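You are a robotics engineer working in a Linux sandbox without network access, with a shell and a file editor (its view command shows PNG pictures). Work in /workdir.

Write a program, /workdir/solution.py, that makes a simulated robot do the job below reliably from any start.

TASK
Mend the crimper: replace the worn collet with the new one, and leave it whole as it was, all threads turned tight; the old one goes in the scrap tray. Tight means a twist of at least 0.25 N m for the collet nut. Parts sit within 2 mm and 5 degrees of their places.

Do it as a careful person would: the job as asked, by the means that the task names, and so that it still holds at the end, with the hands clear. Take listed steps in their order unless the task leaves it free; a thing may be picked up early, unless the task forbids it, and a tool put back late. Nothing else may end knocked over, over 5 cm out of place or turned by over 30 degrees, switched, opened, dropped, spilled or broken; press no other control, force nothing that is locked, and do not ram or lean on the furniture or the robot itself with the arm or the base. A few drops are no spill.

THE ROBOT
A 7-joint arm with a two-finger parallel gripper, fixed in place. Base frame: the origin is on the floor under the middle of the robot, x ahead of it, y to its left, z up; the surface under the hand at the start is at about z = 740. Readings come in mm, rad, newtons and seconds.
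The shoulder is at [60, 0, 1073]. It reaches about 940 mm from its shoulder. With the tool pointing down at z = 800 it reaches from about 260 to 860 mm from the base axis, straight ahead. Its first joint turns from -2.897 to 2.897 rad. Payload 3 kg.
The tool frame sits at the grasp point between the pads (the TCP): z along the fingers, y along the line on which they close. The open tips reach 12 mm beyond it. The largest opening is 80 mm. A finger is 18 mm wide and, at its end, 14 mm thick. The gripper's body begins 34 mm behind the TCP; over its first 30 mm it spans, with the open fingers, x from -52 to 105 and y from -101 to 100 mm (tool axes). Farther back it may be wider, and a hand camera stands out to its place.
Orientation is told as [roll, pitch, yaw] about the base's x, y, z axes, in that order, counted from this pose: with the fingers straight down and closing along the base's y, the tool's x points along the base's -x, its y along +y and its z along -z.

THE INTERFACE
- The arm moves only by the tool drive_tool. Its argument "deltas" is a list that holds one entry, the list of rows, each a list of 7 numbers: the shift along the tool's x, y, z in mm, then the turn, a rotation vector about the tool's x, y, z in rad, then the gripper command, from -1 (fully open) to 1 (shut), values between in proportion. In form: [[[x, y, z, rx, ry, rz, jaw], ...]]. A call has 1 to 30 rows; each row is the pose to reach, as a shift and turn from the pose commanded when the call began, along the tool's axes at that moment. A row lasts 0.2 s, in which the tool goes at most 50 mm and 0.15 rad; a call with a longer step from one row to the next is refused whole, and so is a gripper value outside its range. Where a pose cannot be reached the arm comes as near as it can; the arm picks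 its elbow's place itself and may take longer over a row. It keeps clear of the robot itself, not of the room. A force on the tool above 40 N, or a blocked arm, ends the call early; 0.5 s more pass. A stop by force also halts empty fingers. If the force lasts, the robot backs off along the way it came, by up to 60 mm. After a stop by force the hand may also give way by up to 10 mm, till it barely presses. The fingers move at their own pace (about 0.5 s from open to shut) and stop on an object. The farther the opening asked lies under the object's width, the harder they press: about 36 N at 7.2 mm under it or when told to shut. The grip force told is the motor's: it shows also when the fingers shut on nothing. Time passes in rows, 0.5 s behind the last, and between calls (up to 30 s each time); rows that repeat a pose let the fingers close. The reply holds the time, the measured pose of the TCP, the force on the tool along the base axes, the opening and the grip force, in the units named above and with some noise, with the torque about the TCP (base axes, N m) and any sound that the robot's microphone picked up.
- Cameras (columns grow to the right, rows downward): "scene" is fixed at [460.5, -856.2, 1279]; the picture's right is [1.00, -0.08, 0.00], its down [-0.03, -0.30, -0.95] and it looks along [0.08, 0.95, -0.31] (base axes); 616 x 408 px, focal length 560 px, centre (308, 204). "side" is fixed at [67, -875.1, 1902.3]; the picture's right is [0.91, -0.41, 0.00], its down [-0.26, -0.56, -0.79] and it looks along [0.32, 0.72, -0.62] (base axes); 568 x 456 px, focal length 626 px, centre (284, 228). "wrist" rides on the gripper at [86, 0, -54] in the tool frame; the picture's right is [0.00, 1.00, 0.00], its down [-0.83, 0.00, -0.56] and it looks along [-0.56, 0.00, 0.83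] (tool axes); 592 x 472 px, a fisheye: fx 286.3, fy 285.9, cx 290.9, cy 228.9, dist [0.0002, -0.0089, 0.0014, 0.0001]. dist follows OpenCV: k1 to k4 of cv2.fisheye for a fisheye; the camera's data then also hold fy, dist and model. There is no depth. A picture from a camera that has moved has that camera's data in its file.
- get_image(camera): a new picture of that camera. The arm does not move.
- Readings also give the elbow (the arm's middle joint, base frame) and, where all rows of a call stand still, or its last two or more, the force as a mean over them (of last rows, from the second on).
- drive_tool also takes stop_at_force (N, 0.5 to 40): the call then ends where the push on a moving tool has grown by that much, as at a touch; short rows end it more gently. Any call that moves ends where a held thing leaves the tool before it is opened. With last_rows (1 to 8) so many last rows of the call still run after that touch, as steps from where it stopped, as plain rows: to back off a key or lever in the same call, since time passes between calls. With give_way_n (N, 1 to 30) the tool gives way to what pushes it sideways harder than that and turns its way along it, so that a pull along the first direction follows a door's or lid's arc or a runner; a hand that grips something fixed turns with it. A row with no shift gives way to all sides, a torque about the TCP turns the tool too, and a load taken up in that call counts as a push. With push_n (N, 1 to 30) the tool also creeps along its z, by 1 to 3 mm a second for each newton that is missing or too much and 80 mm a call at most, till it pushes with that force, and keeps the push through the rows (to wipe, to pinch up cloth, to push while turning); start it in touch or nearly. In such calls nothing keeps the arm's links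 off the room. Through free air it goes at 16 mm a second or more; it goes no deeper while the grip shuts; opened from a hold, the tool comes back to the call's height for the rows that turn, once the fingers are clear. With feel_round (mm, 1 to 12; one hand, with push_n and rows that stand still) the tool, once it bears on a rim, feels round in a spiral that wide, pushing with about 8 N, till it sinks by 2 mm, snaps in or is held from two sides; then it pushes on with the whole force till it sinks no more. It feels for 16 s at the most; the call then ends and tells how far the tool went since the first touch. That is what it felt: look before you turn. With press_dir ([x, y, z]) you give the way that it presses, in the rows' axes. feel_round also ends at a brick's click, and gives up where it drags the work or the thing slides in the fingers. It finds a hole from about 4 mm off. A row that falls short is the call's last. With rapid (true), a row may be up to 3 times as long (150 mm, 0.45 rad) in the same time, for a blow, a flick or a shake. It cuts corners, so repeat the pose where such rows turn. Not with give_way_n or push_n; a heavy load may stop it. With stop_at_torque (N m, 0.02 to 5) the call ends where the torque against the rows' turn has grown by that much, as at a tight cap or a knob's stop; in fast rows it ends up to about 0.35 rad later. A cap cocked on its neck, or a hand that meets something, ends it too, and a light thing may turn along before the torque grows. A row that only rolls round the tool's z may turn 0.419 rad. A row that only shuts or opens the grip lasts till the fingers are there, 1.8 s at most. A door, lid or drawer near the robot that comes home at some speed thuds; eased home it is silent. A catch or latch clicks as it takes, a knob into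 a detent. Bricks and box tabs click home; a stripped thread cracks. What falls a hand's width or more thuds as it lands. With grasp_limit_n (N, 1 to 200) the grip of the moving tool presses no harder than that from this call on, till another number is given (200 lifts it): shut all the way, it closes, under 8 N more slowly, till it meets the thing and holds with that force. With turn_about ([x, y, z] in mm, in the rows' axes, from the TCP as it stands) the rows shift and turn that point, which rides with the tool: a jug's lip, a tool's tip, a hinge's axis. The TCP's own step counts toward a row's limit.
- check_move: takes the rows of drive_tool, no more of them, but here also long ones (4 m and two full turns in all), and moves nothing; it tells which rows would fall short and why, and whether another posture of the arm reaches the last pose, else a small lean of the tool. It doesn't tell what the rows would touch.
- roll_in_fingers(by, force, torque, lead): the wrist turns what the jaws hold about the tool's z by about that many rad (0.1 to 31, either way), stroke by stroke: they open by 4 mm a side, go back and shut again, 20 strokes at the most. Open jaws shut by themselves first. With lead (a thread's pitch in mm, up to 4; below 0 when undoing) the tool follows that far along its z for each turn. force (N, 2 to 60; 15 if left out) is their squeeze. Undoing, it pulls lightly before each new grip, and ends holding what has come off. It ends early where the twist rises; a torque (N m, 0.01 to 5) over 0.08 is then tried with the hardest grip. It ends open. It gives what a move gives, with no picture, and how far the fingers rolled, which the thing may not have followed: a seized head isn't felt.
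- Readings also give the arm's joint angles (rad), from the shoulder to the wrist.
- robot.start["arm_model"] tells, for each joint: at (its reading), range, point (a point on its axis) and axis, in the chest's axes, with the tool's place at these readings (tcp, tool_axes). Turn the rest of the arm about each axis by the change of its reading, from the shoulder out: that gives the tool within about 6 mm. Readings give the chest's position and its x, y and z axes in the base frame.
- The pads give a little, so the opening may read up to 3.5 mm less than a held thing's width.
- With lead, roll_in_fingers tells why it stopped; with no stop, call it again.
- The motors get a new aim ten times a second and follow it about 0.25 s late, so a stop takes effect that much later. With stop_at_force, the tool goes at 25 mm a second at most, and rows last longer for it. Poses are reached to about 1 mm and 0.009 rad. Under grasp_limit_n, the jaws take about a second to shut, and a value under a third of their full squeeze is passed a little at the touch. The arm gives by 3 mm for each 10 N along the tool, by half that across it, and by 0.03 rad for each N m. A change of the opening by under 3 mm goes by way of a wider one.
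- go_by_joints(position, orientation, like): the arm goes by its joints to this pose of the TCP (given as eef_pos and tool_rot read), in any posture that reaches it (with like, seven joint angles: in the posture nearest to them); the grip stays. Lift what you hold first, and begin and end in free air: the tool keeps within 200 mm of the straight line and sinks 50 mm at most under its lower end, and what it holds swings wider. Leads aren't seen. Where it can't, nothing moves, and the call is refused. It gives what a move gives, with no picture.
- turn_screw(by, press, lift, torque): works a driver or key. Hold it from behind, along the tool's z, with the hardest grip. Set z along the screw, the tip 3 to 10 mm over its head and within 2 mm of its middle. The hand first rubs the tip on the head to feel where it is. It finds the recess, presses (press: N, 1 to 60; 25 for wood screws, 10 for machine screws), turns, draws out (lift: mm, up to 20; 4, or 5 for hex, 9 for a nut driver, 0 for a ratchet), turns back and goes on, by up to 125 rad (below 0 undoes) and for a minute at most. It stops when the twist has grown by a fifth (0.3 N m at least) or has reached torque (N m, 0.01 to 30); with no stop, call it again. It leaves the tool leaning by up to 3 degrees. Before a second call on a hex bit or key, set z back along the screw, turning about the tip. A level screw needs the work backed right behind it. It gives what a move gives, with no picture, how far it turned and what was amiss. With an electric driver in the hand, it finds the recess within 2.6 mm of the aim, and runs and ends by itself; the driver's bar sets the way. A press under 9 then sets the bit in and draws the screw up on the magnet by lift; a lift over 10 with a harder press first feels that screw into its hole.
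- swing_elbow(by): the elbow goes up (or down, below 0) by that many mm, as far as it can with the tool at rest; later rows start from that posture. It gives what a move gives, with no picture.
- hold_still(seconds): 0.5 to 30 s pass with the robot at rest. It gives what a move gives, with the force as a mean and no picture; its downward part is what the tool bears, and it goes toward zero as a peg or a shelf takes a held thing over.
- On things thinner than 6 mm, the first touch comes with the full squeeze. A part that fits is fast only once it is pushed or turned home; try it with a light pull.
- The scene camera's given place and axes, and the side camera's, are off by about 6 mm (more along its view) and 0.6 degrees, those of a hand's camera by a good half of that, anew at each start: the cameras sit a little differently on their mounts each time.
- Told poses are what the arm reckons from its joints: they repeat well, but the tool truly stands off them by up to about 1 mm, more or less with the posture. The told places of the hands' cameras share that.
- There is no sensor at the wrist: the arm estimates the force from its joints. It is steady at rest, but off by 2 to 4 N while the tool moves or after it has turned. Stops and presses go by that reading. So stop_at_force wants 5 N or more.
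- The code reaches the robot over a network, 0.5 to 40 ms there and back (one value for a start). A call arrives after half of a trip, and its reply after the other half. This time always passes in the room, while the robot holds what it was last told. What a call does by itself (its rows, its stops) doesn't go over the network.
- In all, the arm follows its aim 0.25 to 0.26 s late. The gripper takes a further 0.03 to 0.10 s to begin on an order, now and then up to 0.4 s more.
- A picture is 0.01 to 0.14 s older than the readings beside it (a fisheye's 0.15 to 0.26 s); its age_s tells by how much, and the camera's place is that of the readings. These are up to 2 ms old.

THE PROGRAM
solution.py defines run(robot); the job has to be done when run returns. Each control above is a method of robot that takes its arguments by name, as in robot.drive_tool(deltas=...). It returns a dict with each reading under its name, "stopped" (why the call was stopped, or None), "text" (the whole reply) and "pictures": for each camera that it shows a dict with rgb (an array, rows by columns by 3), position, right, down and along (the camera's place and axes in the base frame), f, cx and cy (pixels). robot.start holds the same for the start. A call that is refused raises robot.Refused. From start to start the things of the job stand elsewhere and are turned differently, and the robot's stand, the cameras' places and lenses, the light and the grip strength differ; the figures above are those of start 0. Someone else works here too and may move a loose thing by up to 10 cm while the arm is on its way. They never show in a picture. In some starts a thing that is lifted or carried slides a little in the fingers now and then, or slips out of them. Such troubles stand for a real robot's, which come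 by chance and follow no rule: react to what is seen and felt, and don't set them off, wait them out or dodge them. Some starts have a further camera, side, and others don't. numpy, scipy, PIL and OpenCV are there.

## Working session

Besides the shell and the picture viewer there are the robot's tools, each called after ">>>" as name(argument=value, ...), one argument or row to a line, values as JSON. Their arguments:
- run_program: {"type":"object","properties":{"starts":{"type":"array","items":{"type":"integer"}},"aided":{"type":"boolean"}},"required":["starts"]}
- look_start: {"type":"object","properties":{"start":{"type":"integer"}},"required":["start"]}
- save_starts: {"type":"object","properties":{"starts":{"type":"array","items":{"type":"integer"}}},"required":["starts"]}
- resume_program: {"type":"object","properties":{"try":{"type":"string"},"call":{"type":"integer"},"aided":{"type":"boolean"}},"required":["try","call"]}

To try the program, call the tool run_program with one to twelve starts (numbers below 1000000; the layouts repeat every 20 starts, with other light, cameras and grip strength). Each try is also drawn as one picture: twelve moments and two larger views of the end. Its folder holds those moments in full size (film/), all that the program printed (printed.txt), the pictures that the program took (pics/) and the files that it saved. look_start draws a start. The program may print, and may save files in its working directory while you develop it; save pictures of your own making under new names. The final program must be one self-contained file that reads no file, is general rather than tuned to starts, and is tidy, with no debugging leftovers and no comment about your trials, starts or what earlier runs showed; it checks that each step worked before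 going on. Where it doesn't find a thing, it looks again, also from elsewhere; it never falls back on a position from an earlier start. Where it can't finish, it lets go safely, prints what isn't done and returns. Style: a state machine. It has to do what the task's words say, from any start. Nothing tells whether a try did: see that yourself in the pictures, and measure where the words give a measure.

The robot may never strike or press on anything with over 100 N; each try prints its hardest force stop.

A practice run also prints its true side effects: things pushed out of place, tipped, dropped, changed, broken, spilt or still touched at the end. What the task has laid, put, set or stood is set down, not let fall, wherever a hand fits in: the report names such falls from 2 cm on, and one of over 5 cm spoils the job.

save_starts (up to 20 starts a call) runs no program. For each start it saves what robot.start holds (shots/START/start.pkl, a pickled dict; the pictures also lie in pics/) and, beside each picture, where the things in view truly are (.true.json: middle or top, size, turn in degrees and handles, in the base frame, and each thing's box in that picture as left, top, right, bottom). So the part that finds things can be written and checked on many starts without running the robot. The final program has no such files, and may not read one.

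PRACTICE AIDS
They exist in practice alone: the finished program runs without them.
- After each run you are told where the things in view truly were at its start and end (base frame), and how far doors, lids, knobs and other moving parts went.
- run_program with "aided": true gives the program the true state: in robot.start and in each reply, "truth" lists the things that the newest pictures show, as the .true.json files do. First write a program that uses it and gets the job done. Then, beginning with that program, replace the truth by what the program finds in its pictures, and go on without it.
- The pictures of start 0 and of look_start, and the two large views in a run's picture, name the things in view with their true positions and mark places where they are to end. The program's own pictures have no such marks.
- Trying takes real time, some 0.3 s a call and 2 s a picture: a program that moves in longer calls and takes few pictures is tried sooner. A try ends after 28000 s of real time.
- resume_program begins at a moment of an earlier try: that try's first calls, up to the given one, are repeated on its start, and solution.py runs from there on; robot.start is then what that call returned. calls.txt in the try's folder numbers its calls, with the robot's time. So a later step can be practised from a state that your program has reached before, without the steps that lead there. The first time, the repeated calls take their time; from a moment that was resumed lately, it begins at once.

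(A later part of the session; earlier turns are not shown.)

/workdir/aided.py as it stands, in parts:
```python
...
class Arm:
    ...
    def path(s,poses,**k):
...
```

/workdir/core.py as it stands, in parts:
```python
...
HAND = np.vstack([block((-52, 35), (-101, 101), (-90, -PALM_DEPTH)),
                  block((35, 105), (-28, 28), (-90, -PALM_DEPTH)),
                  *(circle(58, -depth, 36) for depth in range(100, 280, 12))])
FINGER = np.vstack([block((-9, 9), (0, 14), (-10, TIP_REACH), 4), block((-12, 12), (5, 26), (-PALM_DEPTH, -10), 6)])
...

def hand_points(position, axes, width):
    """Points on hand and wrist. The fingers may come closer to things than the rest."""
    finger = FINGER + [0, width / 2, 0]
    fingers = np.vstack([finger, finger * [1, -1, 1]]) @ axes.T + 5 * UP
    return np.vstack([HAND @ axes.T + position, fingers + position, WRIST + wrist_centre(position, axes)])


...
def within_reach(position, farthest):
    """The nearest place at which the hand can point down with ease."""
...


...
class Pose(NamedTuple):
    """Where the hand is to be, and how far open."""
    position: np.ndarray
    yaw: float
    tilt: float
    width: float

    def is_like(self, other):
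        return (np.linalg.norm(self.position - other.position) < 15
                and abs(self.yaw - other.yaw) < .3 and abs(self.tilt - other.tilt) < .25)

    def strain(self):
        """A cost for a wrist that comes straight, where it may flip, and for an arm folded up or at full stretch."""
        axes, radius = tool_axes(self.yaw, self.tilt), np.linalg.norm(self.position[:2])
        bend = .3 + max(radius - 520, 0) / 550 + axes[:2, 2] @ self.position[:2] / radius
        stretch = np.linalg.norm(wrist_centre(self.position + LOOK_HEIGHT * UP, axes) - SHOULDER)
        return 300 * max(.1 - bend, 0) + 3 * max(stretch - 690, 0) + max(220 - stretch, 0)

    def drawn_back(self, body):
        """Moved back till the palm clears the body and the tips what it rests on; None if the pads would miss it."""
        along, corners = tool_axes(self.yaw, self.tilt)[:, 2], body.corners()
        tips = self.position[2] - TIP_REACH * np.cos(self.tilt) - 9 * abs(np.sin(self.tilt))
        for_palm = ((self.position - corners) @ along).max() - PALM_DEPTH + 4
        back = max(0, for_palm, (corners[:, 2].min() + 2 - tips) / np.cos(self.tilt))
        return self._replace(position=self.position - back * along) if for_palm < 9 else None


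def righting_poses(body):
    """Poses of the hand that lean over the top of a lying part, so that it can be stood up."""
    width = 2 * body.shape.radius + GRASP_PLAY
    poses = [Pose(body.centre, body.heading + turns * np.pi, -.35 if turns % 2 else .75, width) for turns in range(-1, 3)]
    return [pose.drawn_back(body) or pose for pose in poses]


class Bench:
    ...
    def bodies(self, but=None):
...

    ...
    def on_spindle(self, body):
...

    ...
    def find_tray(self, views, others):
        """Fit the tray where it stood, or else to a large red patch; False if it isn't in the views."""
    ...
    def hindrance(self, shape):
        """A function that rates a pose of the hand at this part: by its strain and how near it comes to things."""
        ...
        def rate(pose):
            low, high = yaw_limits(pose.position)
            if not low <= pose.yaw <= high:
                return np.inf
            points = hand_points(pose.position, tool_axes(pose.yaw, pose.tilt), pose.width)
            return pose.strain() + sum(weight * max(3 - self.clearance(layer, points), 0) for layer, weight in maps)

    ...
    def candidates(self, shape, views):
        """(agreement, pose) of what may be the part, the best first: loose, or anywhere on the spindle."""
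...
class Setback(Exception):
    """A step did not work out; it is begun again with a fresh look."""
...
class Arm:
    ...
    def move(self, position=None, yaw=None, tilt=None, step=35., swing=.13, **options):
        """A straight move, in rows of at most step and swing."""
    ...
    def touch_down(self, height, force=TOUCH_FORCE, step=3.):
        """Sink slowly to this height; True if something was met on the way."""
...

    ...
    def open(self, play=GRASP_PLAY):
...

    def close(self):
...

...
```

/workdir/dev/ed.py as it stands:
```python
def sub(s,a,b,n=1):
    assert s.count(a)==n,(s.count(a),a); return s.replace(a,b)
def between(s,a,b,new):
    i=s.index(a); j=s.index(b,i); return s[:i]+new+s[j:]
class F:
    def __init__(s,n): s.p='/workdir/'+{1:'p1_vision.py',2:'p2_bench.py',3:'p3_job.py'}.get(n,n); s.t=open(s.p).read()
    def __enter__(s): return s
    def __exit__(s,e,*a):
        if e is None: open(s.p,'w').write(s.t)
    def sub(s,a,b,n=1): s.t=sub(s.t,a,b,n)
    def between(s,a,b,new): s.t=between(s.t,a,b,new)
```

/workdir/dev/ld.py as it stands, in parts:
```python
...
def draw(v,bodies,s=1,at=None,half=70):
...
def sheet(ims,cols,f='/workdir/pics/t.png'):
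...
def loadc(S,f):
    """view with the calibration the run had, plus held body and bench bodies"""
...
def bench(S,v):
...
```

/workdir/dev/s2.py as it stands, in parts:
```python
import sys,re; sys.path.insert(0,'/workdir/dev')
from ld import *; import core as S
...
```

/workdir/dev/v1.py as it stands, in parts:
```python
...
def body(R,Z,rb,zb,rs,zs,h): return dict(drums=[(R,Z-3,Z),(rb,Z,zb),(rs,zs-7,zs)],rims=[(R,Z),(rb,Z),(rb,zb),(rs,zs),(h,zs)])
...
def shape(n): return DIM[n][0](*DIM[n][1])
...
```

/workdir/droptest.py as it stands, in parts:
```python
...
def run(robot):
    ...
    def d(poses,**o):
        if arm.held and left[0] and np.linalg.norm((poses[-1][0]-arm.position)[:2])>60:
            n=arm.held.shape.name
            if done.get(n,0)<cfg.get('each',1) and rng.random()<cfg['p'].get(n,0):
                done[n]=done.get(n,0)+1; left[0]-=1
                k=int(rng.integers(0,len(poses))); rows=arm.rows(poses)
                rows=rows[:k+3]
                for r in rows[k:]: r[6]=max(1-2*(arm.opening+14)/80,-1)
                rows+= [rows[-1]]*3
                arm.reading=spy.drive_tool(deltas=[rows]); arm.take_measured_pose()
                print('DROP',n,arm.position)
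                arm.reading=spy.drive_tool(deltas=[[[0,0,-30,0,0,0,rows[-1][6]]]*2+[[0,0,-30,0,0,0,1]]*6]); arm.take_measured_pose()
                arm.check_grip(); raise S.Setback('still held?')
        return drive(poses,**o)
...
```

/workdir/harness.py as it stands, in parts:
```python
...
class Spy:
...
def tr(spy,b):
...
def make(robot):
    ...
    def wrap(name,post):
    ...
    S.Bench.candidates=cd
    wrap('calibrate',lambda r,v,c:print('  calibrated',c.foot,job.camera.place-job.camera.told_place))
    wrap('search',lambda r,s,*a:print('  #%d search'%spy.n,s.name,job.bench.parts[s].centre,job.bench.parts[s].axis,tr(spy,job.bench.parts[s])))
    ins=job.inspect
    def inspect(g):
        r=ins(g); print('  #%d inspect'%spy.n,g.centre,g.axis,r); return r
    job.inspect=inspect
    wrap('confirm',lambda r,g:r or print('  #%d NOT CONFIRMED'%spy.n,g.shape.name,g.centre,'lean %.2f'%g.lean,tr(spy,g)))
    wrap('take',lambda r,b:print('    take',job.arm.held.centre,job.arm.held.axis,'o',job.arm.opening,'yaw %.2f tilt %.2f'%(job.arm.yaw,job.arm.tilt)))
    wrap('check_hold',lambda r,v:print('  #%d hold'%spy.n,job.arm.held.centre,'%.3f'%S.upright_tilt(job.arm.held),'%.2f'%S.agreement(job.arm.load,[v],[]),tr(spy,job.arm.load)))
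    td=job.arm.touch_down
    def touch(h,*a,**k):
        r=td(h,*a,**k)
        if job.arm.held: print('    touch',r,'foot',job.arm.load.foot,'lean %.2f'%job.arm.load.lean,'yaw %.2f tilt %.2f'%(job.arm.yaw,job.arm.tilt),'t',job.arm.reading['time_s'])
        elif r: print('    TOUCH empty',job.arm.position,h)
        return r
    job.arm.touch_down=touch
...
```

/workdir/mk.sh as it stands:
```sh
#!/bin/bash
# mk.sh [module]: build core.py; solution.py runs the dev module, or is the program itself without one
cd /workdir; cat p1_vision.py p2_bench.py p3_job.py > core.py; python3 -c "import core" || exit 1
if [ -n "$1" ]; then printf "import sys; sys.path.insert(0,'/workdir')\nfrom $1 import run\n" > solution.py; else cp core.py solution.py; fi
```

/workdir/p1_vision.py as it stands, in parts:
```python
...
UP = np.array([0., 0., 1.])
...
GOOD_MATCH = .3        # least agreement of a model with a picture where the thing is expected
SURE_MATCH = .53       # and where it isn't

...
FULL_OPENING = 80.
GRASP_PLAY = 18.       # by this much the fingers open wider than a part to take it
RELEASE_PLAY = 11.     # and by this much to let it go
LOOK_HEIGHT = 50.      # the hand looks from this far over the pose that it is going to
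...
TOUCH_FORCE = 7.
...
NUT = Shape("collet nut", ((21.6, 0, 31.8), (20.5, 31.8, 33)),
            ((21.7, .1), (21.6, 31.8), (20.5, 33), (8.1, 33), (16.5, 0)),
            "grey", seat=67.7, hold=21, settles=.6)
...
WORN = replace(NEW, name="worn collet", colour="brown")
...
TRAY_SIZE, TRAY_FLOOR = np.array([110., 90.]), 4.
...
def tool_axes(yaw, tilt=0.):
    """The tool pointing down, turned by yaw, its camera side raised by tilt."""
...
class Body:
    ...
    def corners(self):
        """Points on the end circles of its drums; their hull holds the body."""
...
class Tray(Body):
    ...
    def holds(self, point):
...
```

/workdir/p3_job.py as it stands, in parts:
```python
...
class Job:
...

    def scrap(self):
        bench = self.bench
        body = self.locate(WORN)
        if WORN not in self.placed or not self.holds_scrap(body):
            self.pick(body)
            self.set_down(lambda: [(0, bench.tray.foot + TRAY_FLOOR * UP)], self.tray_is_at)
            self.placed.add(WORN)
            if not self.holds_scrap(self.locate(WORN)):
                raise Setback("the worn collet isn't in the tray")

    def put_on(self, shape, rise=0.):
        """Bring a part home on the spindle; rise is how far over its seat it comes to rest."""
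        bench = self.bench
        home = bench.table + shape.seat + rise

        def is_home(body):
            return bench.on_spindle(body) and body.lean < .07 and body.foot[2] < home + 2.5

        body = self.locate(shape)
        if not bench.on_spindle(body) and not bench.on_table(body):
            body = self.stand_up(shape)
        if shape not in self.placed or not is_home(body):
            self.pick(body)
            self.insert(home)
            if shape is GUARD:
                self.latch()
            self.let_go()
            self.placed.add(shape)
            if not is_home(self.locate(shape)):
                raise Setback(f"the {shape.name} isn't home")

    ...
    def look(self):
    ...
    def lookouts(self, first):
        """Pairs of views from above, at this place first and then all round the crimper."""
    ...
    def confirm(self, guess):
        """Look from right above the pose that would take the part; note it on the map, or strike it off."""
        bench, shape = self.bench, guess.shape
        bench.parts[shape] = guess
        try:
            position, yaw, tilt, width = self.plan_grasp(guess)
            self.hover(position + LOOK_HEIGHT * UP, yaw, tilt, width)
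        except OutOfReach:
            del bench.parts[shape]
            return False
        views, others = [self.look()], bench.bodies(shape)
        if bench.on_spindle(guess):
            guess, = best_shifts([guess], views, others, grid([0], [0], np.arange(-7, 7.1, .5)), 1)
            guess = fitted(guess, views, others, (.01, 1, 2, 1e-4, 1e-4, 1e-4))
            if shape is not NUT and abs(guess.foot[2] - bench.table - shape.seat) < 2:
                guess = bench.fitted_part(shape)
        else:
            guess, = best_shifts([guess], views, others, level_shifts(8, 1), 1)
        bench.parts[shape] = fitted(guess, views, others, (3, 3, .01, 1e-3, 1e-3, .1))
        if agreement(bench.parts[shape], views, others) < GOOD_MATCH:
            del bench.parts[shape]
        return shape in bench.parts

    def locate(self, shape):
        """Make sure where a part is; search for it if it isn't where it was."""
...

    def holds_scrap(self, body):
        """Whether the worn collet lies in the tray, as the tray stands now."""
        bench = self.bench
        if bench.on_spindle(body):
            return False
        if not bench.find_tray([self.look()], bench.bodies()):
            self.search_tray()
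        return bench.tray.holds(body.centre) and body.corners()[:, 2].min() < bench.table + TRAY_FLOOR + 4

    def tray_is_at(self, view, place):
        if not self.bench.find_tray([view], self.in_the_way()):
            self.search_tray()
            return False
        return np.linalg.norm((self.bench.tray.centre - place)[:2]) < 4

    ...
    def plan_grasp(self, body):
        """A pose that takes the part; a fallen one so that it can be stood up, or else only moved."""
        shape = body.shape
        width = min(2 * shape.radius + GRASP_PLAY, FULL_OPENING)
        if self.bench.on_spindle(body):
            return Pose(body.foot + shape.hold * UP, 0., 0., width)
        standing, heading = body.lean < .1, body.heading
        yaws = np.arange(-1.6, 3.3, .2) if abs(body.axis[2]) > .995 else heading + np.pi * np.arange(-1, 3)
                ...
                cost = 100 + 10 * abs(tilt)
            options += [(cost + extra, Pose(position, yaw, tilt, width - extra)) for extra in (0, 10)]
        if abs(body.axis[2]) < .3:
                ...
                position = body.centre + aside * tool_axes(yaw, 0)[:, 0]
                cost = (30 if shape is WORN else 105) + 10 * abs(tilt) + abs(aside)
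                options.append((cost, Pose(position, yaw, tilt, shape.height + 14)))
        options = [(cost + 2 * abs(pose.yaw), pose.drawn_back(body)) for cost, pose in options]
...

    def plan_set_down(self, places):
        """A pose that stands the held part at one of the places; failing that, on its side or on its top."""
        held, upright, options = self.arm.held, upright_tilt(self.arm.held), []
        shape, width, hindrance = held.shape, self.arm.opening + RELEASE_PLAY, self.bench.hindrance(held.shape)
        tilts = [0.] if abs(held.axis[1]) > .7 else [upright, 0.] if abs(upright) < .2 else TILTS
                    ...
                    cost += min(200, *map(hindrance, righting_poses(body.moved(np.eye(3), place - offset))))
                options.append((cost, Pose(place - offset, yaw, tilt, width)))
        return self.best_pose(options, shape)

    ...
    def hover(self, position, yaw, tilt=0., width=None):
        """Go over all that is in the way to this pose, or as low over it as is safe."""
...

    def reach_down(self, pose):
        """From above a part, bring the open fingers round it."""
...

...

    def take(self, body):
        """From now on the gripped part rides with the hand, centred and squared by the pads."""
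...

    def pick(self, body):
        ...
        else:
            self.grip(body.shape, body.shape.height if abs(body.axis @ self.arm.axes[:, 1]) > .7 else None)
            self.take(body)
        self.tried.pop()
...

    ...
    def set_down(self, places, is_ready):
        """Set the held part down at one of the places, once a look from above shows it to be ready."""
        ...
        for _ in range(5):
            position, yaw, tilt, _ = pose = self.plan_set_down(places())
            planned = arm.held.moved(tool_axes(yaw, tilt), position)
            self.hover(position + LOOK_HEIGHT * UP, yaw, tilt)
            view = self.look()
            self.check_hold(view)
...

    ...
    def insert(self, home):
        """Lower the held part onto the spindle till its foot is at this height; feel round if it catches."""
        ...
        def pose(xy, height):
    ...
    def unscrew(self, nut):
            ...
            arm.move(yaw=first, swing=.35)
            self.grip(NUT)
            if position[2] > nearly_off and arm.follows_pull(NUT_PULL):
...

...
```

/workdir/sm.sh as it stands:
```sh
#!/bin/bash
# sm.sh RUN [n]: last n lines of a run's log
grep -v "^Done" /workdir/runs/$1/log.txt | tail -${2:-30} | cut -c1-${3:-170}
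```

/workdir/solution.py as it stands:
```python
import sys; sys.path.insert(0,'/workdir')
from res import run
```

>>> resume_program(
  try="040_start8",
  call=222,
  aided=true,
)

```text
start 8: the program ran to its end; ended at 726 s after 254 calls; force stops 0; side effects: ch scrap was pushed out of place; picture: runs/041_start8/film.png
truly, at the start (base frame, mm): new collet middle [509.0, -7.0, 759.0], turned -118.0 degrees; collet nut middle [510.0, 170.0, 824.0], turned -90.0 degrees; finger guard middle [510.0, 170.0, 819.0], turned -90.0 degrees; scrap top [580.0, 325.0, 744.0], turned -90.0 degrees; red air hose middle [393.0, -160.0, 743.0]; red plug middle [509.0, -118.0, 746.0], turned -90.0 degrees; red plug middle [509.0, -202.0, 746.0], turned -90.0 degrees; green plug middle [509.0, -258.0, 746.0], turned -90.0 degrees; green air hose middle [393.0, -300.0, 743.0]
truly, at the end (base frame, mm): new collet middle [509.0, -6.0, 759.0], turned -118.0 degrees; thrust ring middle [382.0, 215.0, 746.0], turned -90.0 degrees; collet nut middle [582.0, 21.0, 756.0], turned 147.0 degrees; finger guard middle [423.0, 29.0, 769.0], turned -90.0 degrees; worn collet middle [382.0, -98.0, 750.0], turned -167.0 degrees; scrap top [471.0, -48.0, 744.0], turned -125.0 degrees; scrap tray middle [471.0, -48.0, 755.0], turned -125.0 degrees; red plug middle [509.0, -120.0, 746.0], turned -88.0 degrees; red air hose middle [393.0, -162.0, 743.0]; red plug middle [509.0, -202.0, 746.0], turned -90.0 degrees; green plug middle [509.0, -258.0, 746.0], turned -90.0 degrees; green air hose middle [393.0, -300.0, 743.0]; green plug middle [509.0, -342.0, 746.0], turned -90.0 degrees; leaflet middle [768.0, 84.0, 873.0], turned -85.0 degrees
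Setback (put the worn collet in the scrap tray): the worn collet slipped out of the fingers
Setback (put the worn collet in the scrap tray): the scrap tray wasn't found
Setback (free the hand): no place was found to set the part down
Setback (free the hand): no place was found to set the part down
Setback (free the hand): no place was found to set the part down
Setback (free the hand): no place was found to set the part down
Not done: put the worn collet in the scrap tray
Setback (give up): no place was found to set the part down
sounds [] cpu 108
```

```bash
cd /workdir && ./sm.sh $(ls runs | tail -1) 20 140; echo '{"pkl":"/workdir/runs/040_start14/x_036_confirm.pkl","first":"FIT_COLLET","last":"FIT_COLLET"}' > res.json
```

```text
  #33 hold [ 2.21 -1.45  8.04] 1.715 0.64 err [-0.48 -0.15  0.38] true tilt 90
  #34 hold [ 2.17 -1.46  8.04] 1.715 0.50 err [-0.64  0.07  0.47] true tilt 90
  #35 hold [ 2.12 -1.52  8.04] 1.715 0.54 err [-0.72  0.18  0.76] true tilt 99
  #36 hold [ 2.22 -1.48  8.04] 1.715 0.52 err [0.09 0.17 0.27] true tilt 90
  #37 hold [ 2.3  -1.48  8.05] 1.715 0.49 err [ 0.05  0.28 -0.22] true tilt 90
Setback (free the hand): no place was found to set the part down
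  #38 hold [ 2.31 -1.45  8.05] 1.715 0.64 err [-0.57 -0.36  0.78] true tilt 90
  #39 hold [ 2.31 -1.48  8.05] 1.714 0.57 err [-0.07  0.2   0.48] true tilt 90
  #40 hold [ 2.36 -1.5   8.05] 1.714 0.67 err [-0.36 -0.77  0.9 ] true tilt 90
  #41 hold [ 2.34 -1.47  8.05] 1.714 0.67 err [-0.23  0.17  0.5 ] true tilt 90
  #42 hold [ 1.01 -1.41 10.09] 1.843 0.66 err [-0.24  0.08 -2.2 ] true tilt 87
Setback (free the hand): no place was found to set the part down
Not done: put the worn collet in the scrap tray
  #43 hold [ 2.36 -1.48  8.09] 1.713 0.60 err [-0.72  0.18  0.84] true tilt 84
  #44 hold [ 2.4 -1.5  8.1] 1.713 0.68 err [ 0.24 -0.3  -0.05] true tilt 90
  #45 hold [ 2.31 -1.5   8.1 ] 1.713 0.52 err [-0.68 -0.11  0.64] true tilt 90
  #46 hold [ 2.4  -1.47  8.1 ] 1.713 0.57 err [-0.53  0.19 -0.01] true tilt 93
  #47 hold [ 2.45 -1.48  8.1 ] 1.713 0.61 err [-0.68  0.29  0.25] true tilt 90
Setback (give up): no place was found to set the part down
    touch True foot [472.26 -71.45 784.7 ] lean 1.56 yaw -0.80 tilt 0.15 t 722.8
```

```bash
cd /workdir && head -24 runs/041_start8/log.txt | cut -c1-150; ls runs/041_start8/x_*.png | head -14 | xargs -n1 basename | tr '\n' ' '; python3 tile.py pics/t.png 4 0.6 $(ls runs/041_start8/x_*.png | sed -n '6,13p')
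```

```text
  #1 locate worn collet [562.44 242.12 749.72] lean 1.57 0.60 err [-0.56  0.12 -0.28] true tilt 90
    take [8.11 0.   8.74] [ 0.  1. -0.] o 37.4 yaw 1.72 tilt 0.30
    !  stopped in row 3: the held thing left the tool; the commanded pose is now the measured one [561.5, 252.3, 822.5] o 0.0 t 331.1
Setback (put the worn collet in the scrap tray): the worn collet slipped out of the fingers
  #3 candidates [('0.63', [585.0, 280.0, 749.0]), ('0.63', [585.0, 280.0, 749.0]), ('0.44', [598.0, 281.0, 749.0])]
  #6 inspect [584.88 280.04 749.42] [-1.   -0.09  0.01] True
  #6 search worn collet [584.78 279.91 749.81] [-1.   -0.08 -0.  ] err [-0.22 -0.09 -0.19] true tilt 90
  #6 locate worn collet [584.78 279.91 749.81] lean 1.57 0.63 err [-0.22 -0.09 -0.19] true tilt 90
    take [0.71 0.   7.78] [0.99 0.   0.15] o 21.8 yaw 0.08 tilt 0.15
  #7 hold [ 1.78 -1.23  8.02] 1.715 0.61 err [-0.04  0.08  0.33] true tilt 90
  #8 hold [ 1.87 -1.43  8.01] 1.715 0.55 err [-0.46 -0.08  0.37] true tilt 90
Setback (put the worn collet in the scrap tray): the scrap tray wasn't found
  #23 hold [ 1.96 -1.51  8.02] 1.715 0.62 err [-0.19  0.04  0.27] true tilt 90
  #24 hold [ 1.99 -1.5   8.02] 1.715 0.57 err [-0.18  0.61  0.26] true tilt 90
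  #25 hold [ 2.03 -1.46  8.02] 1.715 0.55 err [-0.18  0.06  0.46] true tilt 90
  #26 hold [ 2.04 -1.45  8.02] 1.715 0.42 err [ 0.12 -0.02  0.57] true tilt 90
  #27 hold [ 2.1  -1.46  8.02] 1.715 0.46 err [-0.34 -0.28  0.38] true tilt 90
Setback (free the hand): no place was found to set the part down
  #28 hold [ 2.18 -1.45  8.03] 1.715 0.63 err [-0.36 -0.05  0.29] true tilt 90
  #29 hold [ 2.16 -1.46  8.03] 1.715 0.58 err [-0.94  0.14  0.19] true tilt 90
  #30 hold [ 2.16 -1.45  8.03] 1.715 0.52 err [-0.32  0.08  0.47] true tilt 90
  #31 hold [ 2.08 -1.44  8.03] 1.715 0.51 err [ 0.22 -0.19  0.27] true tilt 102
  #32 hold [ 2.11 -1.47  8.04] 1.715 0.67 err [-0.25  0.17  0.54] true tilt 87
Setback (free the hand): no place was found to set the part down
x_001_confirm.png x_002_lookouts.png x_003_lookouts.png x_004_inspect.png x_005_inspect.png x_006_confirm.png x_007_set_down.png x_008_set_down.png x_009_lookouts.png x_010_lookouts.png x_011_lookouts.png x_012_lookouts.png x_013_lookouts.png x_014_lookouts.png 
```

View /workdir/pics/t.png

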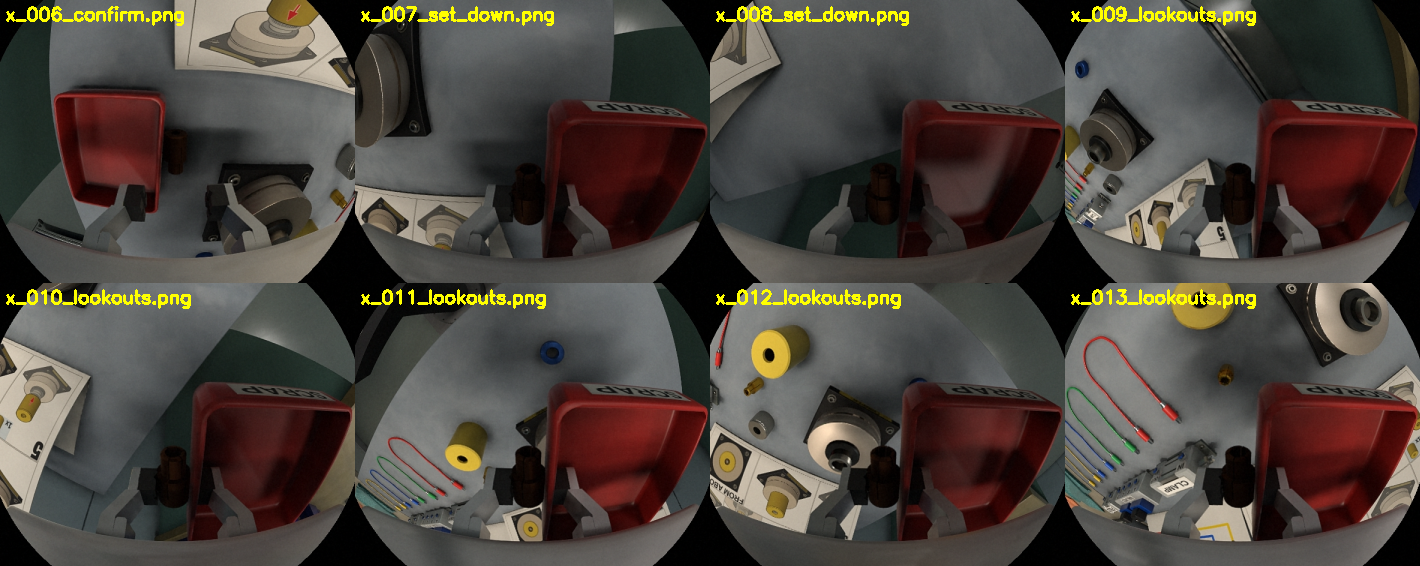

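```bash
cd /workdir && cat > /tmp/e.py <<'E'
import sys; sys.path.insert(0,'/workdir/dev')
from ed import F
with F(2) as f:
    f.between('def hand_points(','    return np.vstack([HAND','''def hand_points(position, axes, *openings):
    """Points on hand and wrist. The fingers may come closer to things than the rest."""
    finger = np.vstack([FINGER + [0, opening / 2, 0] for opening in openings])
    fingers = np.vstack([finger, finger * [1, -1, 1]]) @ axes.T + 5 * UP
''')
    f.sub('''    """Where the hand is to be, and how far open."""
    position: np.ndarray
    yaw: float
    tilt: float
    width: float
''','''    """Where the hand is to be; the width of the part between its pads, and how much wider they open."""
    position: np.ndarray
    yaw: float
    tilt: float
    span: float
    play: float = GRASP_PLAY

    @property
    def width(self):
        return min(self.span + self.play, FULL_OPENING)
''')
    f.between('''    width = 2 * body.shape.radius + GRASP_PLAY
    poses = [Pose''','''    return [pose.drawn_back''','''    poses = [Pose(body.centre, body.heading + turns * np.pi, -.35 if turns % 2 else .75, 2 * body.shape.radius)
             for turns in range(-1, 3)]
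''')
    f.sub("tool_axes(pose.yaw, pose.tilt), pose.width)","tool_axes(pose.yaw, pose.tilt), pose.span + 2, pose.width)")
    f.sub("        position, yaw, tilt, _ = pose\n        start, over","        position, yaw, tilt, *_ = pose\n        start, over")
with F(3) as f:
    f.sub('''            position, yaw, tilt, width = self.plan_grasp(guess)
            self.hover(position + LOOK_HEIGHT * UP, yaw, tilt, width)
''','''            self.hover_over(self.plan_grasp(guess))
''')
    f.sub('''        shape = body.shape
        width = min(2 * shape.radius + GRASP_PLAY, FULL_OPENING)
        if self.bench.on_spindle(body):
            return Pose(body.foot + shape.hold * UP, 0., 0., width)''','''        shape = body.shape
        if self.bench.on_spindle(body):
            return Pose(body.foot + shape.hold * UP, 0., 0., 2 * shape.radius)''')
    f.sub("options += [(cost + extra, Pose(position, yaw, tilt, width - extra)) for extra in (0, 10)]","options += [(cost + less, Pose(position, yaw, tilt, 2 * shape.radius, GRASP_PLAY - less)) for less in (0, 10)]")
    f.sub("Pose(position, yaw, tilt, shape.height + 14)","Pose(position, yaw, tilt, shape.height, 14)")
    f.sub("+ 10 * abs(tilt) + abs(aside)","+ 10 * abs(tilt) + aside ** 2 / 3")
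    f.sub("shape, width, hindrance = held.shape, self.arm.opening + RELEASE_PLAY, self.bench.hindrance(held.shape)","shape, hindrance = held.shape, self.bench.hindrance(held.shape)")
    f.sub("Pose(place - offset, yaw, tilt, width)","Pose(place - offset, yaw, tilt, self.arm.opening, RELEASE_PLAY)")
    f.between('''    def reach_down(self, pose):''','''    def take(self''','''    def hover_over(self, pose):
        self.hover(pose.position + LOOK_HEIGHT * UP, pose.yaw, pose.tilt, pose.width)

    def reach_down(self, pose):
        """From above a part, bring the open fingers round it."""
        arm, height = self.arm, pose.position[2]
        self.hover_over(pose)
        arm.move([*pose.position[:2], arm.position[2]], pose.yaw, pose.tilt)
        if arm.touch_down(height, TOUCH_FORCE + 2, step=5) and arm.position[2] > height + 8:
            raise Setback("the fingers met something on their way down")

    def grip(self, span):
        self.arm.close()
        if not span - 4 < self.arm.opening < span + 1:
            raise Setback("the fingers didn't close on the part alone")

''')
    f.sub("            self.grip(body.shape, body.shape.height if abs(body.axis @ self.arm.axes[:, 1]) > .7 else None)\n","            self.grip(self.tried[-1].span)\n")
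    f.sub("self.grip(NUT)","self.grip(2 * NUT.radius)",3)
    f.sub('''            position, yaw, tilt, _ = pose = self.plan_set_down(places())
''','''            position, yaw, tilt, *_ = pose = self.plan_set_down(places())
''')
    f.sub('''            self.hover(position + LOOK_HEIGHT * UP, yaw, tilt)
            view = self.look()''','''            self.hover_over(pose)
            view = self.look()''')
E
python3 /tmp/e.py && ./mk.sh res && echo '{"pkl":"/workdir/runs/040_start8/x_031_confirm.pkl","first":"SCRAP_COLLET","last":"SCRAP_COLLET"}' > res.json; cat runs/0[234]*/log.txt | grep " take " | sed 's/.* o //; s/ yaw.*//' | sort -n | uniq -c | awk '{printf "%s:%s ",$2,$1}'; grep get_image runs/041_start8/calls.txt | sed -n '37p'
```

```text
Done::39 Done::43 Done::37 Not:4 Not:2 Not:2 11.9:1 18.6:2 18.7:18 18.8:16 18.9:40 19.0:38 19.1:3 19.2:2 21.8:1 28.3:1 28.4:1 28.5:6 28.6:4 28.7:2 28.8:2 28.9:2 29.0:10 29.1:21 29.2:17 29.3:13 29.4:2 37.2:1 37.4:8 37.5:13 37.6:2 42.0:2 42.1:2 42.2:15 42.3:2 42.4:4 42.5:8 42.6:11 42.7:13 42.8:22 42.9:11 57.2:1 57.3:3 57.4:6 57.6:1 58.0:2 58.1:23 58.2:33 58.3:19 255 359.0 s get_image
```

```bash
cd /workdir && echo '{"pkl":"/workdir/runs/041_start8/x_006_confirm.pkl","first":"SCRAP_COLLET","last":"SCRAP_COLLET"}' > res.json
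```

```text
(no output)
```

>>> resume_program(
  try="041_start8",
  call=255,
  aided=true,
)

```text
start 8: the program ran to its end; ended at 674 s after 189 calls; force stops 0; side effects: none; picture: runs/042_start8/film.png
truly, at the start (base frame, mm): new collet middle [509.0, -7.0, 759.0], turned -118.0 degrees; collet nut middle [510.0, 170.0, 824.0], turned -90.0 degrees; finger guard middle [510.0, 170.0, 819.0], turned -90.0 degrees; scrap top [580.0, 325.0, 744.0], turned -90.0 degrees; red air hose middle [393.0, -160.0, 743.0]; red plug middle [509.0, -118.0, 746.0], turned -90.0 degrees; red plug middle [509.0, -202.0, 746.0], turned -90.0 degrees; green plug middle [509.0, -258.0, 746.0], turned -90.0 degrees; green air hose middle [393.0, -300.0, 743.0]
truly, at the end (base frame, mm): new collet middle [509.0, -7.0, 759.0], turned -118.0 degrees; thrust ring middle [382.0, 215.0, 746.0], turned -90.0 degrees; collet nut middle [582.0, 21.0, 756.0], turned 147.0 degrees; finger guard middle [423.0, 29.0, 769.0], turned -90.0 degrees; worn collet middle [547.0, 381.0, 754.0], turned 162.0 degrees; scrap top [582.0, 354.0, 744.0], turned -108.0 degrees; scrap tray middle [582.0, 354.0, 755.0], turned -108.0 degrees
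Setback (put the worn collet in the scrap tray): the fingers didn't close on the part alone
Setback (put the worn collet in the scrap tray): the fingers didn't close on the part alone
Setback (put the worn collet in the scrap tray): the fingers didn't close on the part alone
Setback (put the worn collet in the scrap tray): the fingers didn't close on the part alone
Setback (put the worn collet in the scrap tray): the worn collet wasn't found
Setback (put the worn collet in the scrap tray): the worn collet wasn't found
Not done: put the worn collet in the scrap tray
sounds [] cpu 41
```

```bash
cd /workdir && ./sm.sh $(ls runs | tail -1) 20 140; echo '{"pkl":"/workdir/runs/040_start14/x_036_confirm.pkl","first":"FIT_COLLET","last":"FIT_COLLET"}' > res.json
```

```text
  #14 inspect [546.84 380.84 754.53] [-0.4  -0.92  0.03] False
  #16 candidates [('0.22', [563.0, 402.0, 753.0]), ('0.22', [548.0, 382.0, 753.0]), ('0.20', [552.0, 382.0, 753.0])]
  #18 candidates [('0.00', [509.0, 169.0, 819.0])]
  #20 candidates [('0.44', [547.0, 381.0, 754.0]), ('0.43', [551.0, 395.0, 753.0]), ('0.38', [552.0, 396.0, 751.0])]
  #22 inspect [551.01 395.32 752.86] [0.28 0.96 0.06] False
  #24 candidates [('0.57', [546.0, 382.0, 754.0]), ('0.55', [545.0, 382.0, 754.0]), ('0.53', [545.0, 387.0, 750.0])]
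  #26 candidates [('0.00', [509.0, 170.0, 821.0])]
  #28 candidates [('0.14', [566.0, 394.0, 756.0]), ('0.12', [569.0, 391.0, 754.0]), ('0.11', [572.0, 395.0, 751.0])]
Setback (put the worn collet in the scrap tray): the worn collet wasn't found
  #30 candidates [('0.10', [569.0, 396.0, 751.0]), ('0.09', [568.0, 391.0, 755.0]), ('0.08', [549.0, 397.0, 754.0])]
  #32 candidates [('0.21', [552.0, 382.0, 754.0]), ('0.21', [548.0, 383.0, 753.0]), ('0.20', [548.0, 383.0, 753.0])]
  #34 candidates [('0.00', [508.0, 166.0, 822.0])]
  #36 candidates [('0.38', [553.0, 397.0, 750.0]), ('0.38', [547.0, 381.0, 754.0]), ('0.36', [547.0, 381.0, 754.0])]
  #38 inspect [552.53 397.27 750.23] [0.22 0.96 0.16] False
  #40 inspect [546.81 381.39 753.65] [-0.2  -0.98 -0.04] False
  #42 candidates [('0.59', [546.0, 381.0, 754.0]), ('0.59', [546.0, 381.0, 754.0]), ('0.57', [546.0, 386.0, 751.0])]
  #44 candidates [('0.00', [510.0, 170.0, 820.0])]
  #46 candidates [('0.11', [569.0, 391.0, 754.0]), ('0.10', [570.0, 390.0, 753.0]), ('0.09', [554.0, 393.0, 752.0])]
Setback (put the worn collet in the scrap tray): the worn collet wasn't found
Not done: put the worn collet in the scrap tray
```

>>> resume_program(
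  try="040_start14",
  call=276,
  aided=true,
)

```text
start 14: the program ran to its end; ended at 463 s after 68 calls; force stops 0; side effects: none; picture: runs/043_start14/film.png
truly, at the start (base frame, mm): new collet middle [617.0, 375.0, 759.0], turned -49.0 degrees; collet nut middle [510.0, 320.0, 824.0], turned -90.0 degrees; finger guard middle [510.0, 320.0, 819.0], turned -90.0 degrees; worn collet middle [510.0, 320.0, 820.0], turned -90.0 degrees; scrap top [580.0, 475.0, 744.0], turned -90.0 degrees; leaflet middle [792.0, 301.0, 873.0], turned -83.0 degrees; red plug middle [509.0, 32.0, 746.0], turned -90.0 degrees
truly, at the end (base frame, mm): new collet middle [510.0, 320.0, 820.0], turned -119.0 degrees; thrust ring middle [382.0, 320.0, 746.0], turned -90.0 degrees; collet nut middle [414.0, 191.0, 756.0], turned -134.0 degrees; finger guard middle [516.0, 173.0, 769.0], turned -90.0 degrees; worn collet middle [579.0, 476.0, 763.0], turned -90.0 degrees; scrap top [581.0, 476.0, 744.0], turned -90.0 degrees; scrap tray middle [581.0, 476.0, 755.0], turned -90.0 degrees; leaflet middle [792.0, 301.0, 873.0], turned -83.0 degrees; red plug middle [509.0, 32.0, 746.0], turned -90.0 degrees; red air hose middle [393.0, -10.0, 743.0]; red plug middle [509.0, -52.0, 746.0], turned -90.0 degrees; green plug middle [509.0, -108.0, 746.0], turned -90.0 degrees
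sounds [] cpu 17
```

```bash
cd /workdir && ./sm.sh $(ls runs | tail -1) 20 140
```

```text
  #1 locate new collet [470.25 103.87 749.8 ] lean 1.57 0.69 err [ 0.25  0.87 -0.2 ] true tilt 90
  #2 locate new collet [470.33 103.58 749.8 ] lean 1.57 0.69 err [ 0.33  0.58 -0.2 ] true tilt 90
    take [-0.09  0.    5.73] [-0. -1.  0.] o 37.5 yaw 0.81 tilt -0.20
  #3 hold [-0.71  0.26  5.72] 1.775 0.71 err [ 0.71  0.85 -0.52] true tilt 90
    touch True foot [354.77 267.24 749.71] lean 1.57 yaw -0.00 tilt 0.00 t 392.2
  #4 locate new collet [357.79 248.24 749.8 ] lean 1.57 0.73 err [ 0.79  0.24 -0.2 ] true tilt 90
    take [-0.69  0.    7.05] [ 0.94  0.   -0.34] o 18.9 yaw 1.58 tilt -0.35
  #5 hold [-0.35  0.18  7.05] 1.225 0.68 err [-0.39  0.77  0.26] true tilt 17
    touch True foot [385.36 400.98 743.23] lean 0.32 yaw 2.40 tilt 0.90 t 428.7
  #6 locate new collet [383.17 403.49 758.9 ] lean 0.00 0.79 err [ 0.17  0.49 -0.1 ] true tilt 0
    take [-0.17  0.    9.2 ] [ 0. -0. -1.] o 18.7 yaw -0.00 tilt 0.00
  #7 hold [-0.61  0.09  9.19] 0.000 0.62 err [ 0.63 -0.08  0.11] true tilt 0
    touch True foot [510.27 320.49 800.81] lean 0.01 yaw 0.00 tilt 0.00 t 458.0
  #8 locate new collet [510.   320.81 819.9 ] lean 0.00 0.57 err [ 0.    0.81 -0.1 ] true tilt 0
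```

```bash
cd /workdir && head -22 runs/042_start8/log.txt | cut -c1-130; python3 - <<'E'
import sys; sys.path.insert(0,'/workdir/dev')
from ld import *; import core as S
ims=[]
for f in sorted(glob.glob('runs/042_start8/x_*.png'))[:14]:
    if 'lookouts' in f: continue
    v=loadc(S,f); b=bench(S,v); t=v.truth.get('worn collet'); c=np.array(t['centre']) if t else c
    print(f[-17:],v.position,'yaw %.2f tilt %.2f'%(np.arctan2(-v.axes[0,1],v.axes[1,1]),np.arcsin(v.axes[2,0])),v.opening,'tray est',b.tray.centre[:2],'true',v.truth.get('scrap tray',{}).get('centre'))
    ims.append(draw(v,[b.tray],2,c,80))
sheet(ims[:10],5)
E
```

```text
  #1 NOT CONFIRMED worn collet [584.79 279.89 749.81] lean 1.57 err [  45.79 -102.11   -4.19] true tilt 90
  #3 candidates [('0.55', [538.0, 382.0, 754.0]), ('0.55', [538.0, 382.0, 754.0]), ('0.51', [540.0, 382.0, 754.0])]
  #6 inspect [538.44 382.31 753.65] [-0.26 -0.96 -0.06] True
  #6 search worn collet [538.72 382.56 753.76] [-0.35 -0.94 -0.01] err [-0.28  0.56 -0.24] true tilt 90
  #6 locate worn collet [538.72 382.56 753.76] lean 1.58 0.66 err [-0.28  0.56 -0.24] true tilt 90
Setback (put the worn collet in the scrap tray): the fingers didn't close on the part alone
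  #7 locate worn collet [541.23 382.38 753.76] lean 1.58 0.62 err [ 0.23  0.38 -0.24] true tilt 90
Setback (put the worn collet in the scrap tray): the fingers didn't close on the part alone
  #8 locate worn collet [543.16 381.48 753.76] lean 1.58 0.69 err [-0.84  0.48 -0.24] true tilt 90
Setback (put the worn collet in the scrap tray): the fingers didn't close on the part alone
  #9 locate worn collet [544.77 381.34 753.76] lean 1.58 0.60 err [-0.23  0.34 -0.24] true tilt 90
Setback (put the worn collet in the scrap tray): the fingers didn't close on the part alone
  #10 NOT CONFIRMED worn collet [544.77 381.34 753.76] lean 1.58 err [-2.23  0.34 -0.24] true tilt 90
  #12 candidates [('0.49', [547.0, 381.0, 755.0]), ('0.46', [546.0, 381.0, 755.0]), ('0.42', [551.0, 394.0, 753.0])]
  #14 inspect [546.84 380.84 754.53] [-0.4  -0.92  0.03] False
  #16 candidates [('0.22', [563.0, 402.0, 753.0]), ('0.22', [548.0, 382.0, 753.0]), ('0.20', [552.0, 382.0, 753.0])]
  #18 candidates [('0.00', [509.0, 169.0, 819.0])]
  #20 candidates [('0.44', [547.0, 381.0, 754.0]), ('0.43', [551.0, 395.0, 753.0]), ('0.38', [552.0, 396.0, 751.0])]
  #22 inspect [551.01 395.32 752.86] [0.28 0.96 0.06] False
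  #24 candidates [('0.57', [546.0, 382.0, 754.0]), ('0.55', [545.0, 382.0, 754.0]), ('0.53', [545.0, 387.0, 750.0])]
  #26 candidates [('0.00', [509.0, 170.0, 821.0])]
  #28 candidates [('0.14', [566.0, 394.0, 756.0]), ('0.12', [569.0, 391.0, 754.0]), ('0.11', [572.0, 395.0, 751.0])]
x_001_confirm.png [583.8 280.3 812.2] yaw -3.06 tilt 0.15 38.2 tray est [582.6  334.52] true [575.0, 357.0, 755.0]
x_004_inspect.png [538.7 382.5 812.9] yaw 1.31 tilt 0.00 79.6 tray est [576.8  357.42] true [575.0, 357.0, 755.0]
x_005_inspect.png [538.5 382.4 813.4] yaw -2.37 tilt 0.00 79.6 tray est [576.8  357.42] true [575.0, 357.0, 755.0]
x_006_confirm.png [539.6 382.6 811. ] yaw 1.22 tilt -0.00 38.2 tray est [576.8  357.42] true [575.0, 357.0, 755.0]
x_007_confirm.png [538.3 380.7 812.8] yaw 1.22 tilt -0.25 37.8 tray est [576.8  357.42] true [576.0, 355.0, 755.0]
x_008_confirm.png [541.7 384.6 812.5] yaw 1.24 tilt 0.25 37.8 tray est [576.8  357.42] true [579.0, 354.0, 755.0]
x_009_confirm.png [541.6 378.  824.1] yaw 1.24 tilt -0.50 37.8 tray est [576.8  357.42] true [580.0, 354.0, 755.0]
x_010_confirm.png [544.8 381.9 810.4] yaw -0.33 tilt 0.00 51.9 tray est [576.8  357.42] true [582.0, 354.0, 755.0]
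x_013_inspect.png [547.  380.9 814.3] yaw 1.16 tilt -0.01 80.0 tray est [580.41 356.73] true [582.0, 354.0, 755.0]
x_014_inspect.png [547.1 381.1 813.9] yaw -2.38 tilt 0.00 80.0 tray est [580.41 356.73] true [582.0, 354.0, 755.0]
```

View /workdir/pics/t.png

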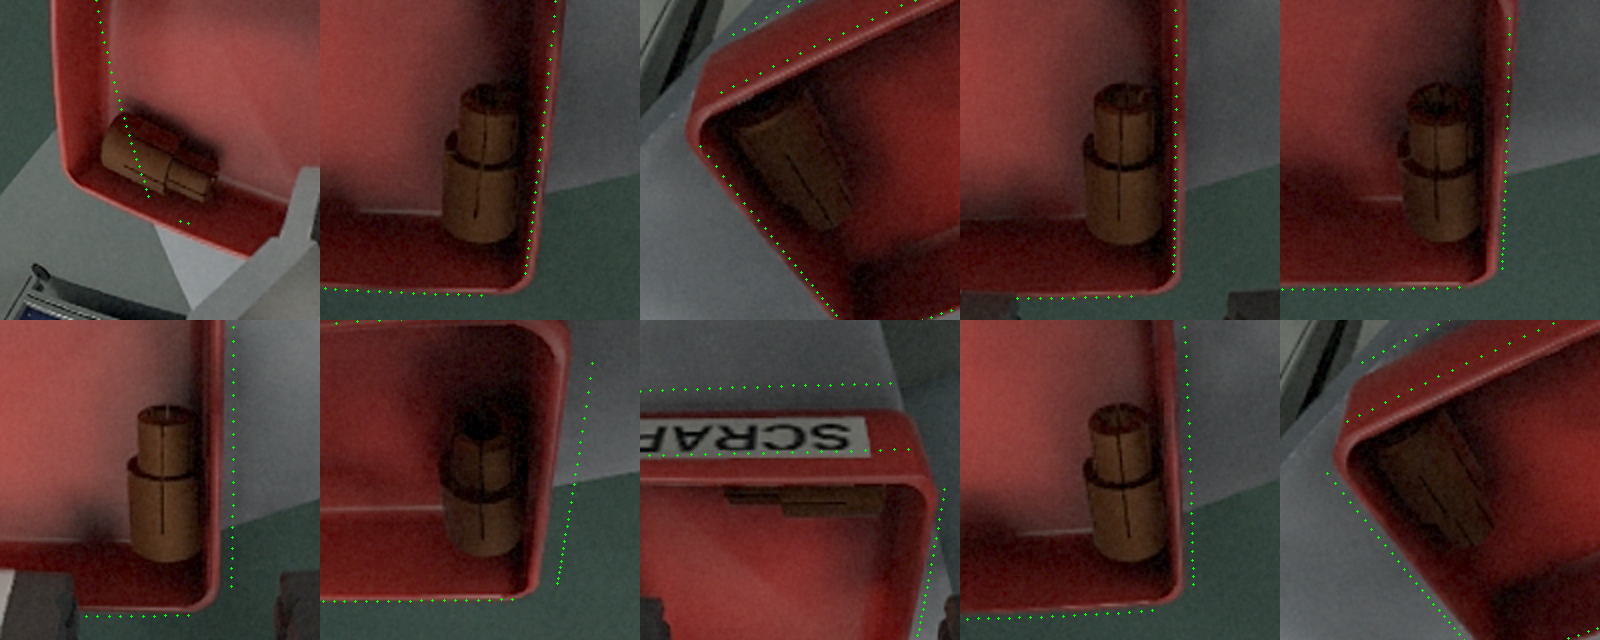

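```bash
cd /workdir && cat > /tmp/e.py <<'E'
import sys; sys.path.insert(0,'/workdir/dev')
from ed import F
with F(3) as f:
    f.between('    def scrap(self):','    def put_on(self','''    def scrap(self):
        """Set the worn collet down in the tray; if it has fallen in, there is one try at doing that properly."""
        bench = self.bench
        if not (WORN in bench.parts and bench.on_spindle(bench.parts[WORN])) and self.tray_holds_scrap():
            if WORN in self.placed:
                return
            self.placed.add(WORN)
        self.pick(self.locate(WORN))
        self.set_down(lambda: [(0, bench.tray.foot + TRAY_FLOOR * UP)], self.tray_is_at)
        self.placed.add(WORN)
        if not self.tray_holds_scrap():
            raise Setback("the worn collet isn't in the tray")

''')
    f.between('    def holds_scrap(','    def tray_is_at','''    def tray_holds_scrap(self):
        """Look into the tray from above: whether the worn collet rests on its floor."""
        bench = self.bench
        for _ in range(3):
            place = bench.tray.foot
            self.hover(within_reach(place + 110 * UP, 810), 0., width=FULL_OPENING)
            view = self.look()
            if self.tray_is_at(view, place):
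                break
        for score, body in bench.candidates(WORN, [view]):
            if score > FAIR_MATCH and bench.tray.holds(body.centre) and body.bottom < bench.table + TRAY_FLOOR + 4:
                bench.parts[WORN] = body
                return True
        return False

''')
    f.t=f.t.replace(".corners()[:, 2].min()",".bottom")
with F(2) as f:
    f.t=f.t.replace("(corners[:, 2].min() + 2 - tips)","(body.bottom + 2 - tips)")
with F(1) as f:
    f.sub("SURE_MATCH = .53       # and where it isn't","FAIR_MATCH = .4        # where it is likely\nSURE_MATCH = .53       # and anywhere else")
    f.sub('''    @property
    def lean(self):''','''    @property
    def bottom(self):
        return self.corners()[:, 2].min()

    @property
    def lean(self):''')
with F('harness.py') as f:
    f.sub("    wrap('take'","    wrap('tray_holds_scrap',lambda r:print('  #%d tray holds'%spy.n,r,r and tr(spy,job.bench.parts[S.WORN])))\n    wrap('take'")
E
python3 /tmp/e.py && echo '{"seed":3,"max":3,"each":2,"p":{"worn collet":0.8,"new collet":0.8}}' > drop.json && sed -i 's/k=int(rng.integers(0,len(poses)))/k=int(rng.integers(0,max(1,int(len(poses)*rng.uniform(.2,1)))))/' droptest.py && ./mk.sh droptest && cat > dev/s3.py <<'E'
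import sys,re; sys.path.insert(0,'/workdir/dev')
from ld import *; import core as S
from multiprocessing import Pool
def one(f):
    v=loadc(S,f)
    if not v.d['bench'] or v.held or v.d['bench']['bare'].size*8<89000 or not v.d['bench']['tray']: return
    b=bench(S,v); t=v.truth.get('worn collet')
    if np.linalg.norm((v.position-b.tray.centre)[:2])>70 or not b.find_tray([v],b.bodies()): return
    sc=[s for s,x in b.candidates(S.WORN,[v]) if b.tray.holds(x.centre) and x.bottom<b.table+8]
    return f[5:],bool(t) and b.tray.holds(np.array(t['centre'])),max(sc+[0]),v.position[2]-740
R=[r for r in Pool(2).map(one,sorted(glob.glob('runs/0[34][0-9]_*/x_*lookouts.png')+glob.glob('runs/04[0-9]_*/x_*holds_scrap.png')+glob.glob('runs/042*/x_*.png'))) if r]
print('in ',np.sort([r[2] for r in R if r[1]])); print('out',np.sort([r[2] for r in R if not r[1]])[::-1][:20])
print([(r[0],round(r[2],2),round(r[3])) for r in R if r[1] and r[2]<.42])
E
time python3 dev/s3.py
```

```text
in  [0.13 0.26 0.28 0.28 0.31 0.31 0.36 0.36 0.37 0.37 0.38 0.38 0.43 0.45 0.45 0.47 0.48 0.48 0.49 0.49 0.51 0.51 0.52 0.56 0.58 0.58 0.58 0.58 0.58 0.59 0.59 0.59 0.62 0.63 0.64 0.67 0.67 0.67 0.69
 0.7  0.71 0.72 0.74 0.74 0.76 0.79 0.82 0.82 0.84]
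out [0.14 0.   0.   0.   0.   0.   0.   0.   0.   0.   0.   0.   0.   0.   0.   0.   0.   0.   0.   0.  ]
[('042_start8/x_005_inspect.png', np.float64(0.31), 73), ('042_start8/x_010_confirm.png', np.float64(0.13), 70), ('042_start8/x_011_lookouts.png', np.float64(0.38), 169), ('042_start8/x_011_lookouts.png', np.float64(0.38), 169), ('042_start8/x_014_inspect.png', np.float64(0.28), 74), ('042_start8/x_019_lookouts.png', np.float64(0.36), 170), ('042_start8/x_019_lookouts.png', np.float64(0.36), 170), ('042_start8/x_022_inspect.png', np.float64(0.31), 73), ('042_start8/x_035_lookouts.png', np.float64(0.37), 169), ('042_start8/x_035_lookouts.png', np.float64(0.37), 169), ('042_start8/x_038_inspect.png', np.float64(0.28), 70), ('042_start8/x_040_inspect.png', np.float64(0.26), 73)]
real	1m6.391s
user	1m23.437s
sys	0m5.751s
```

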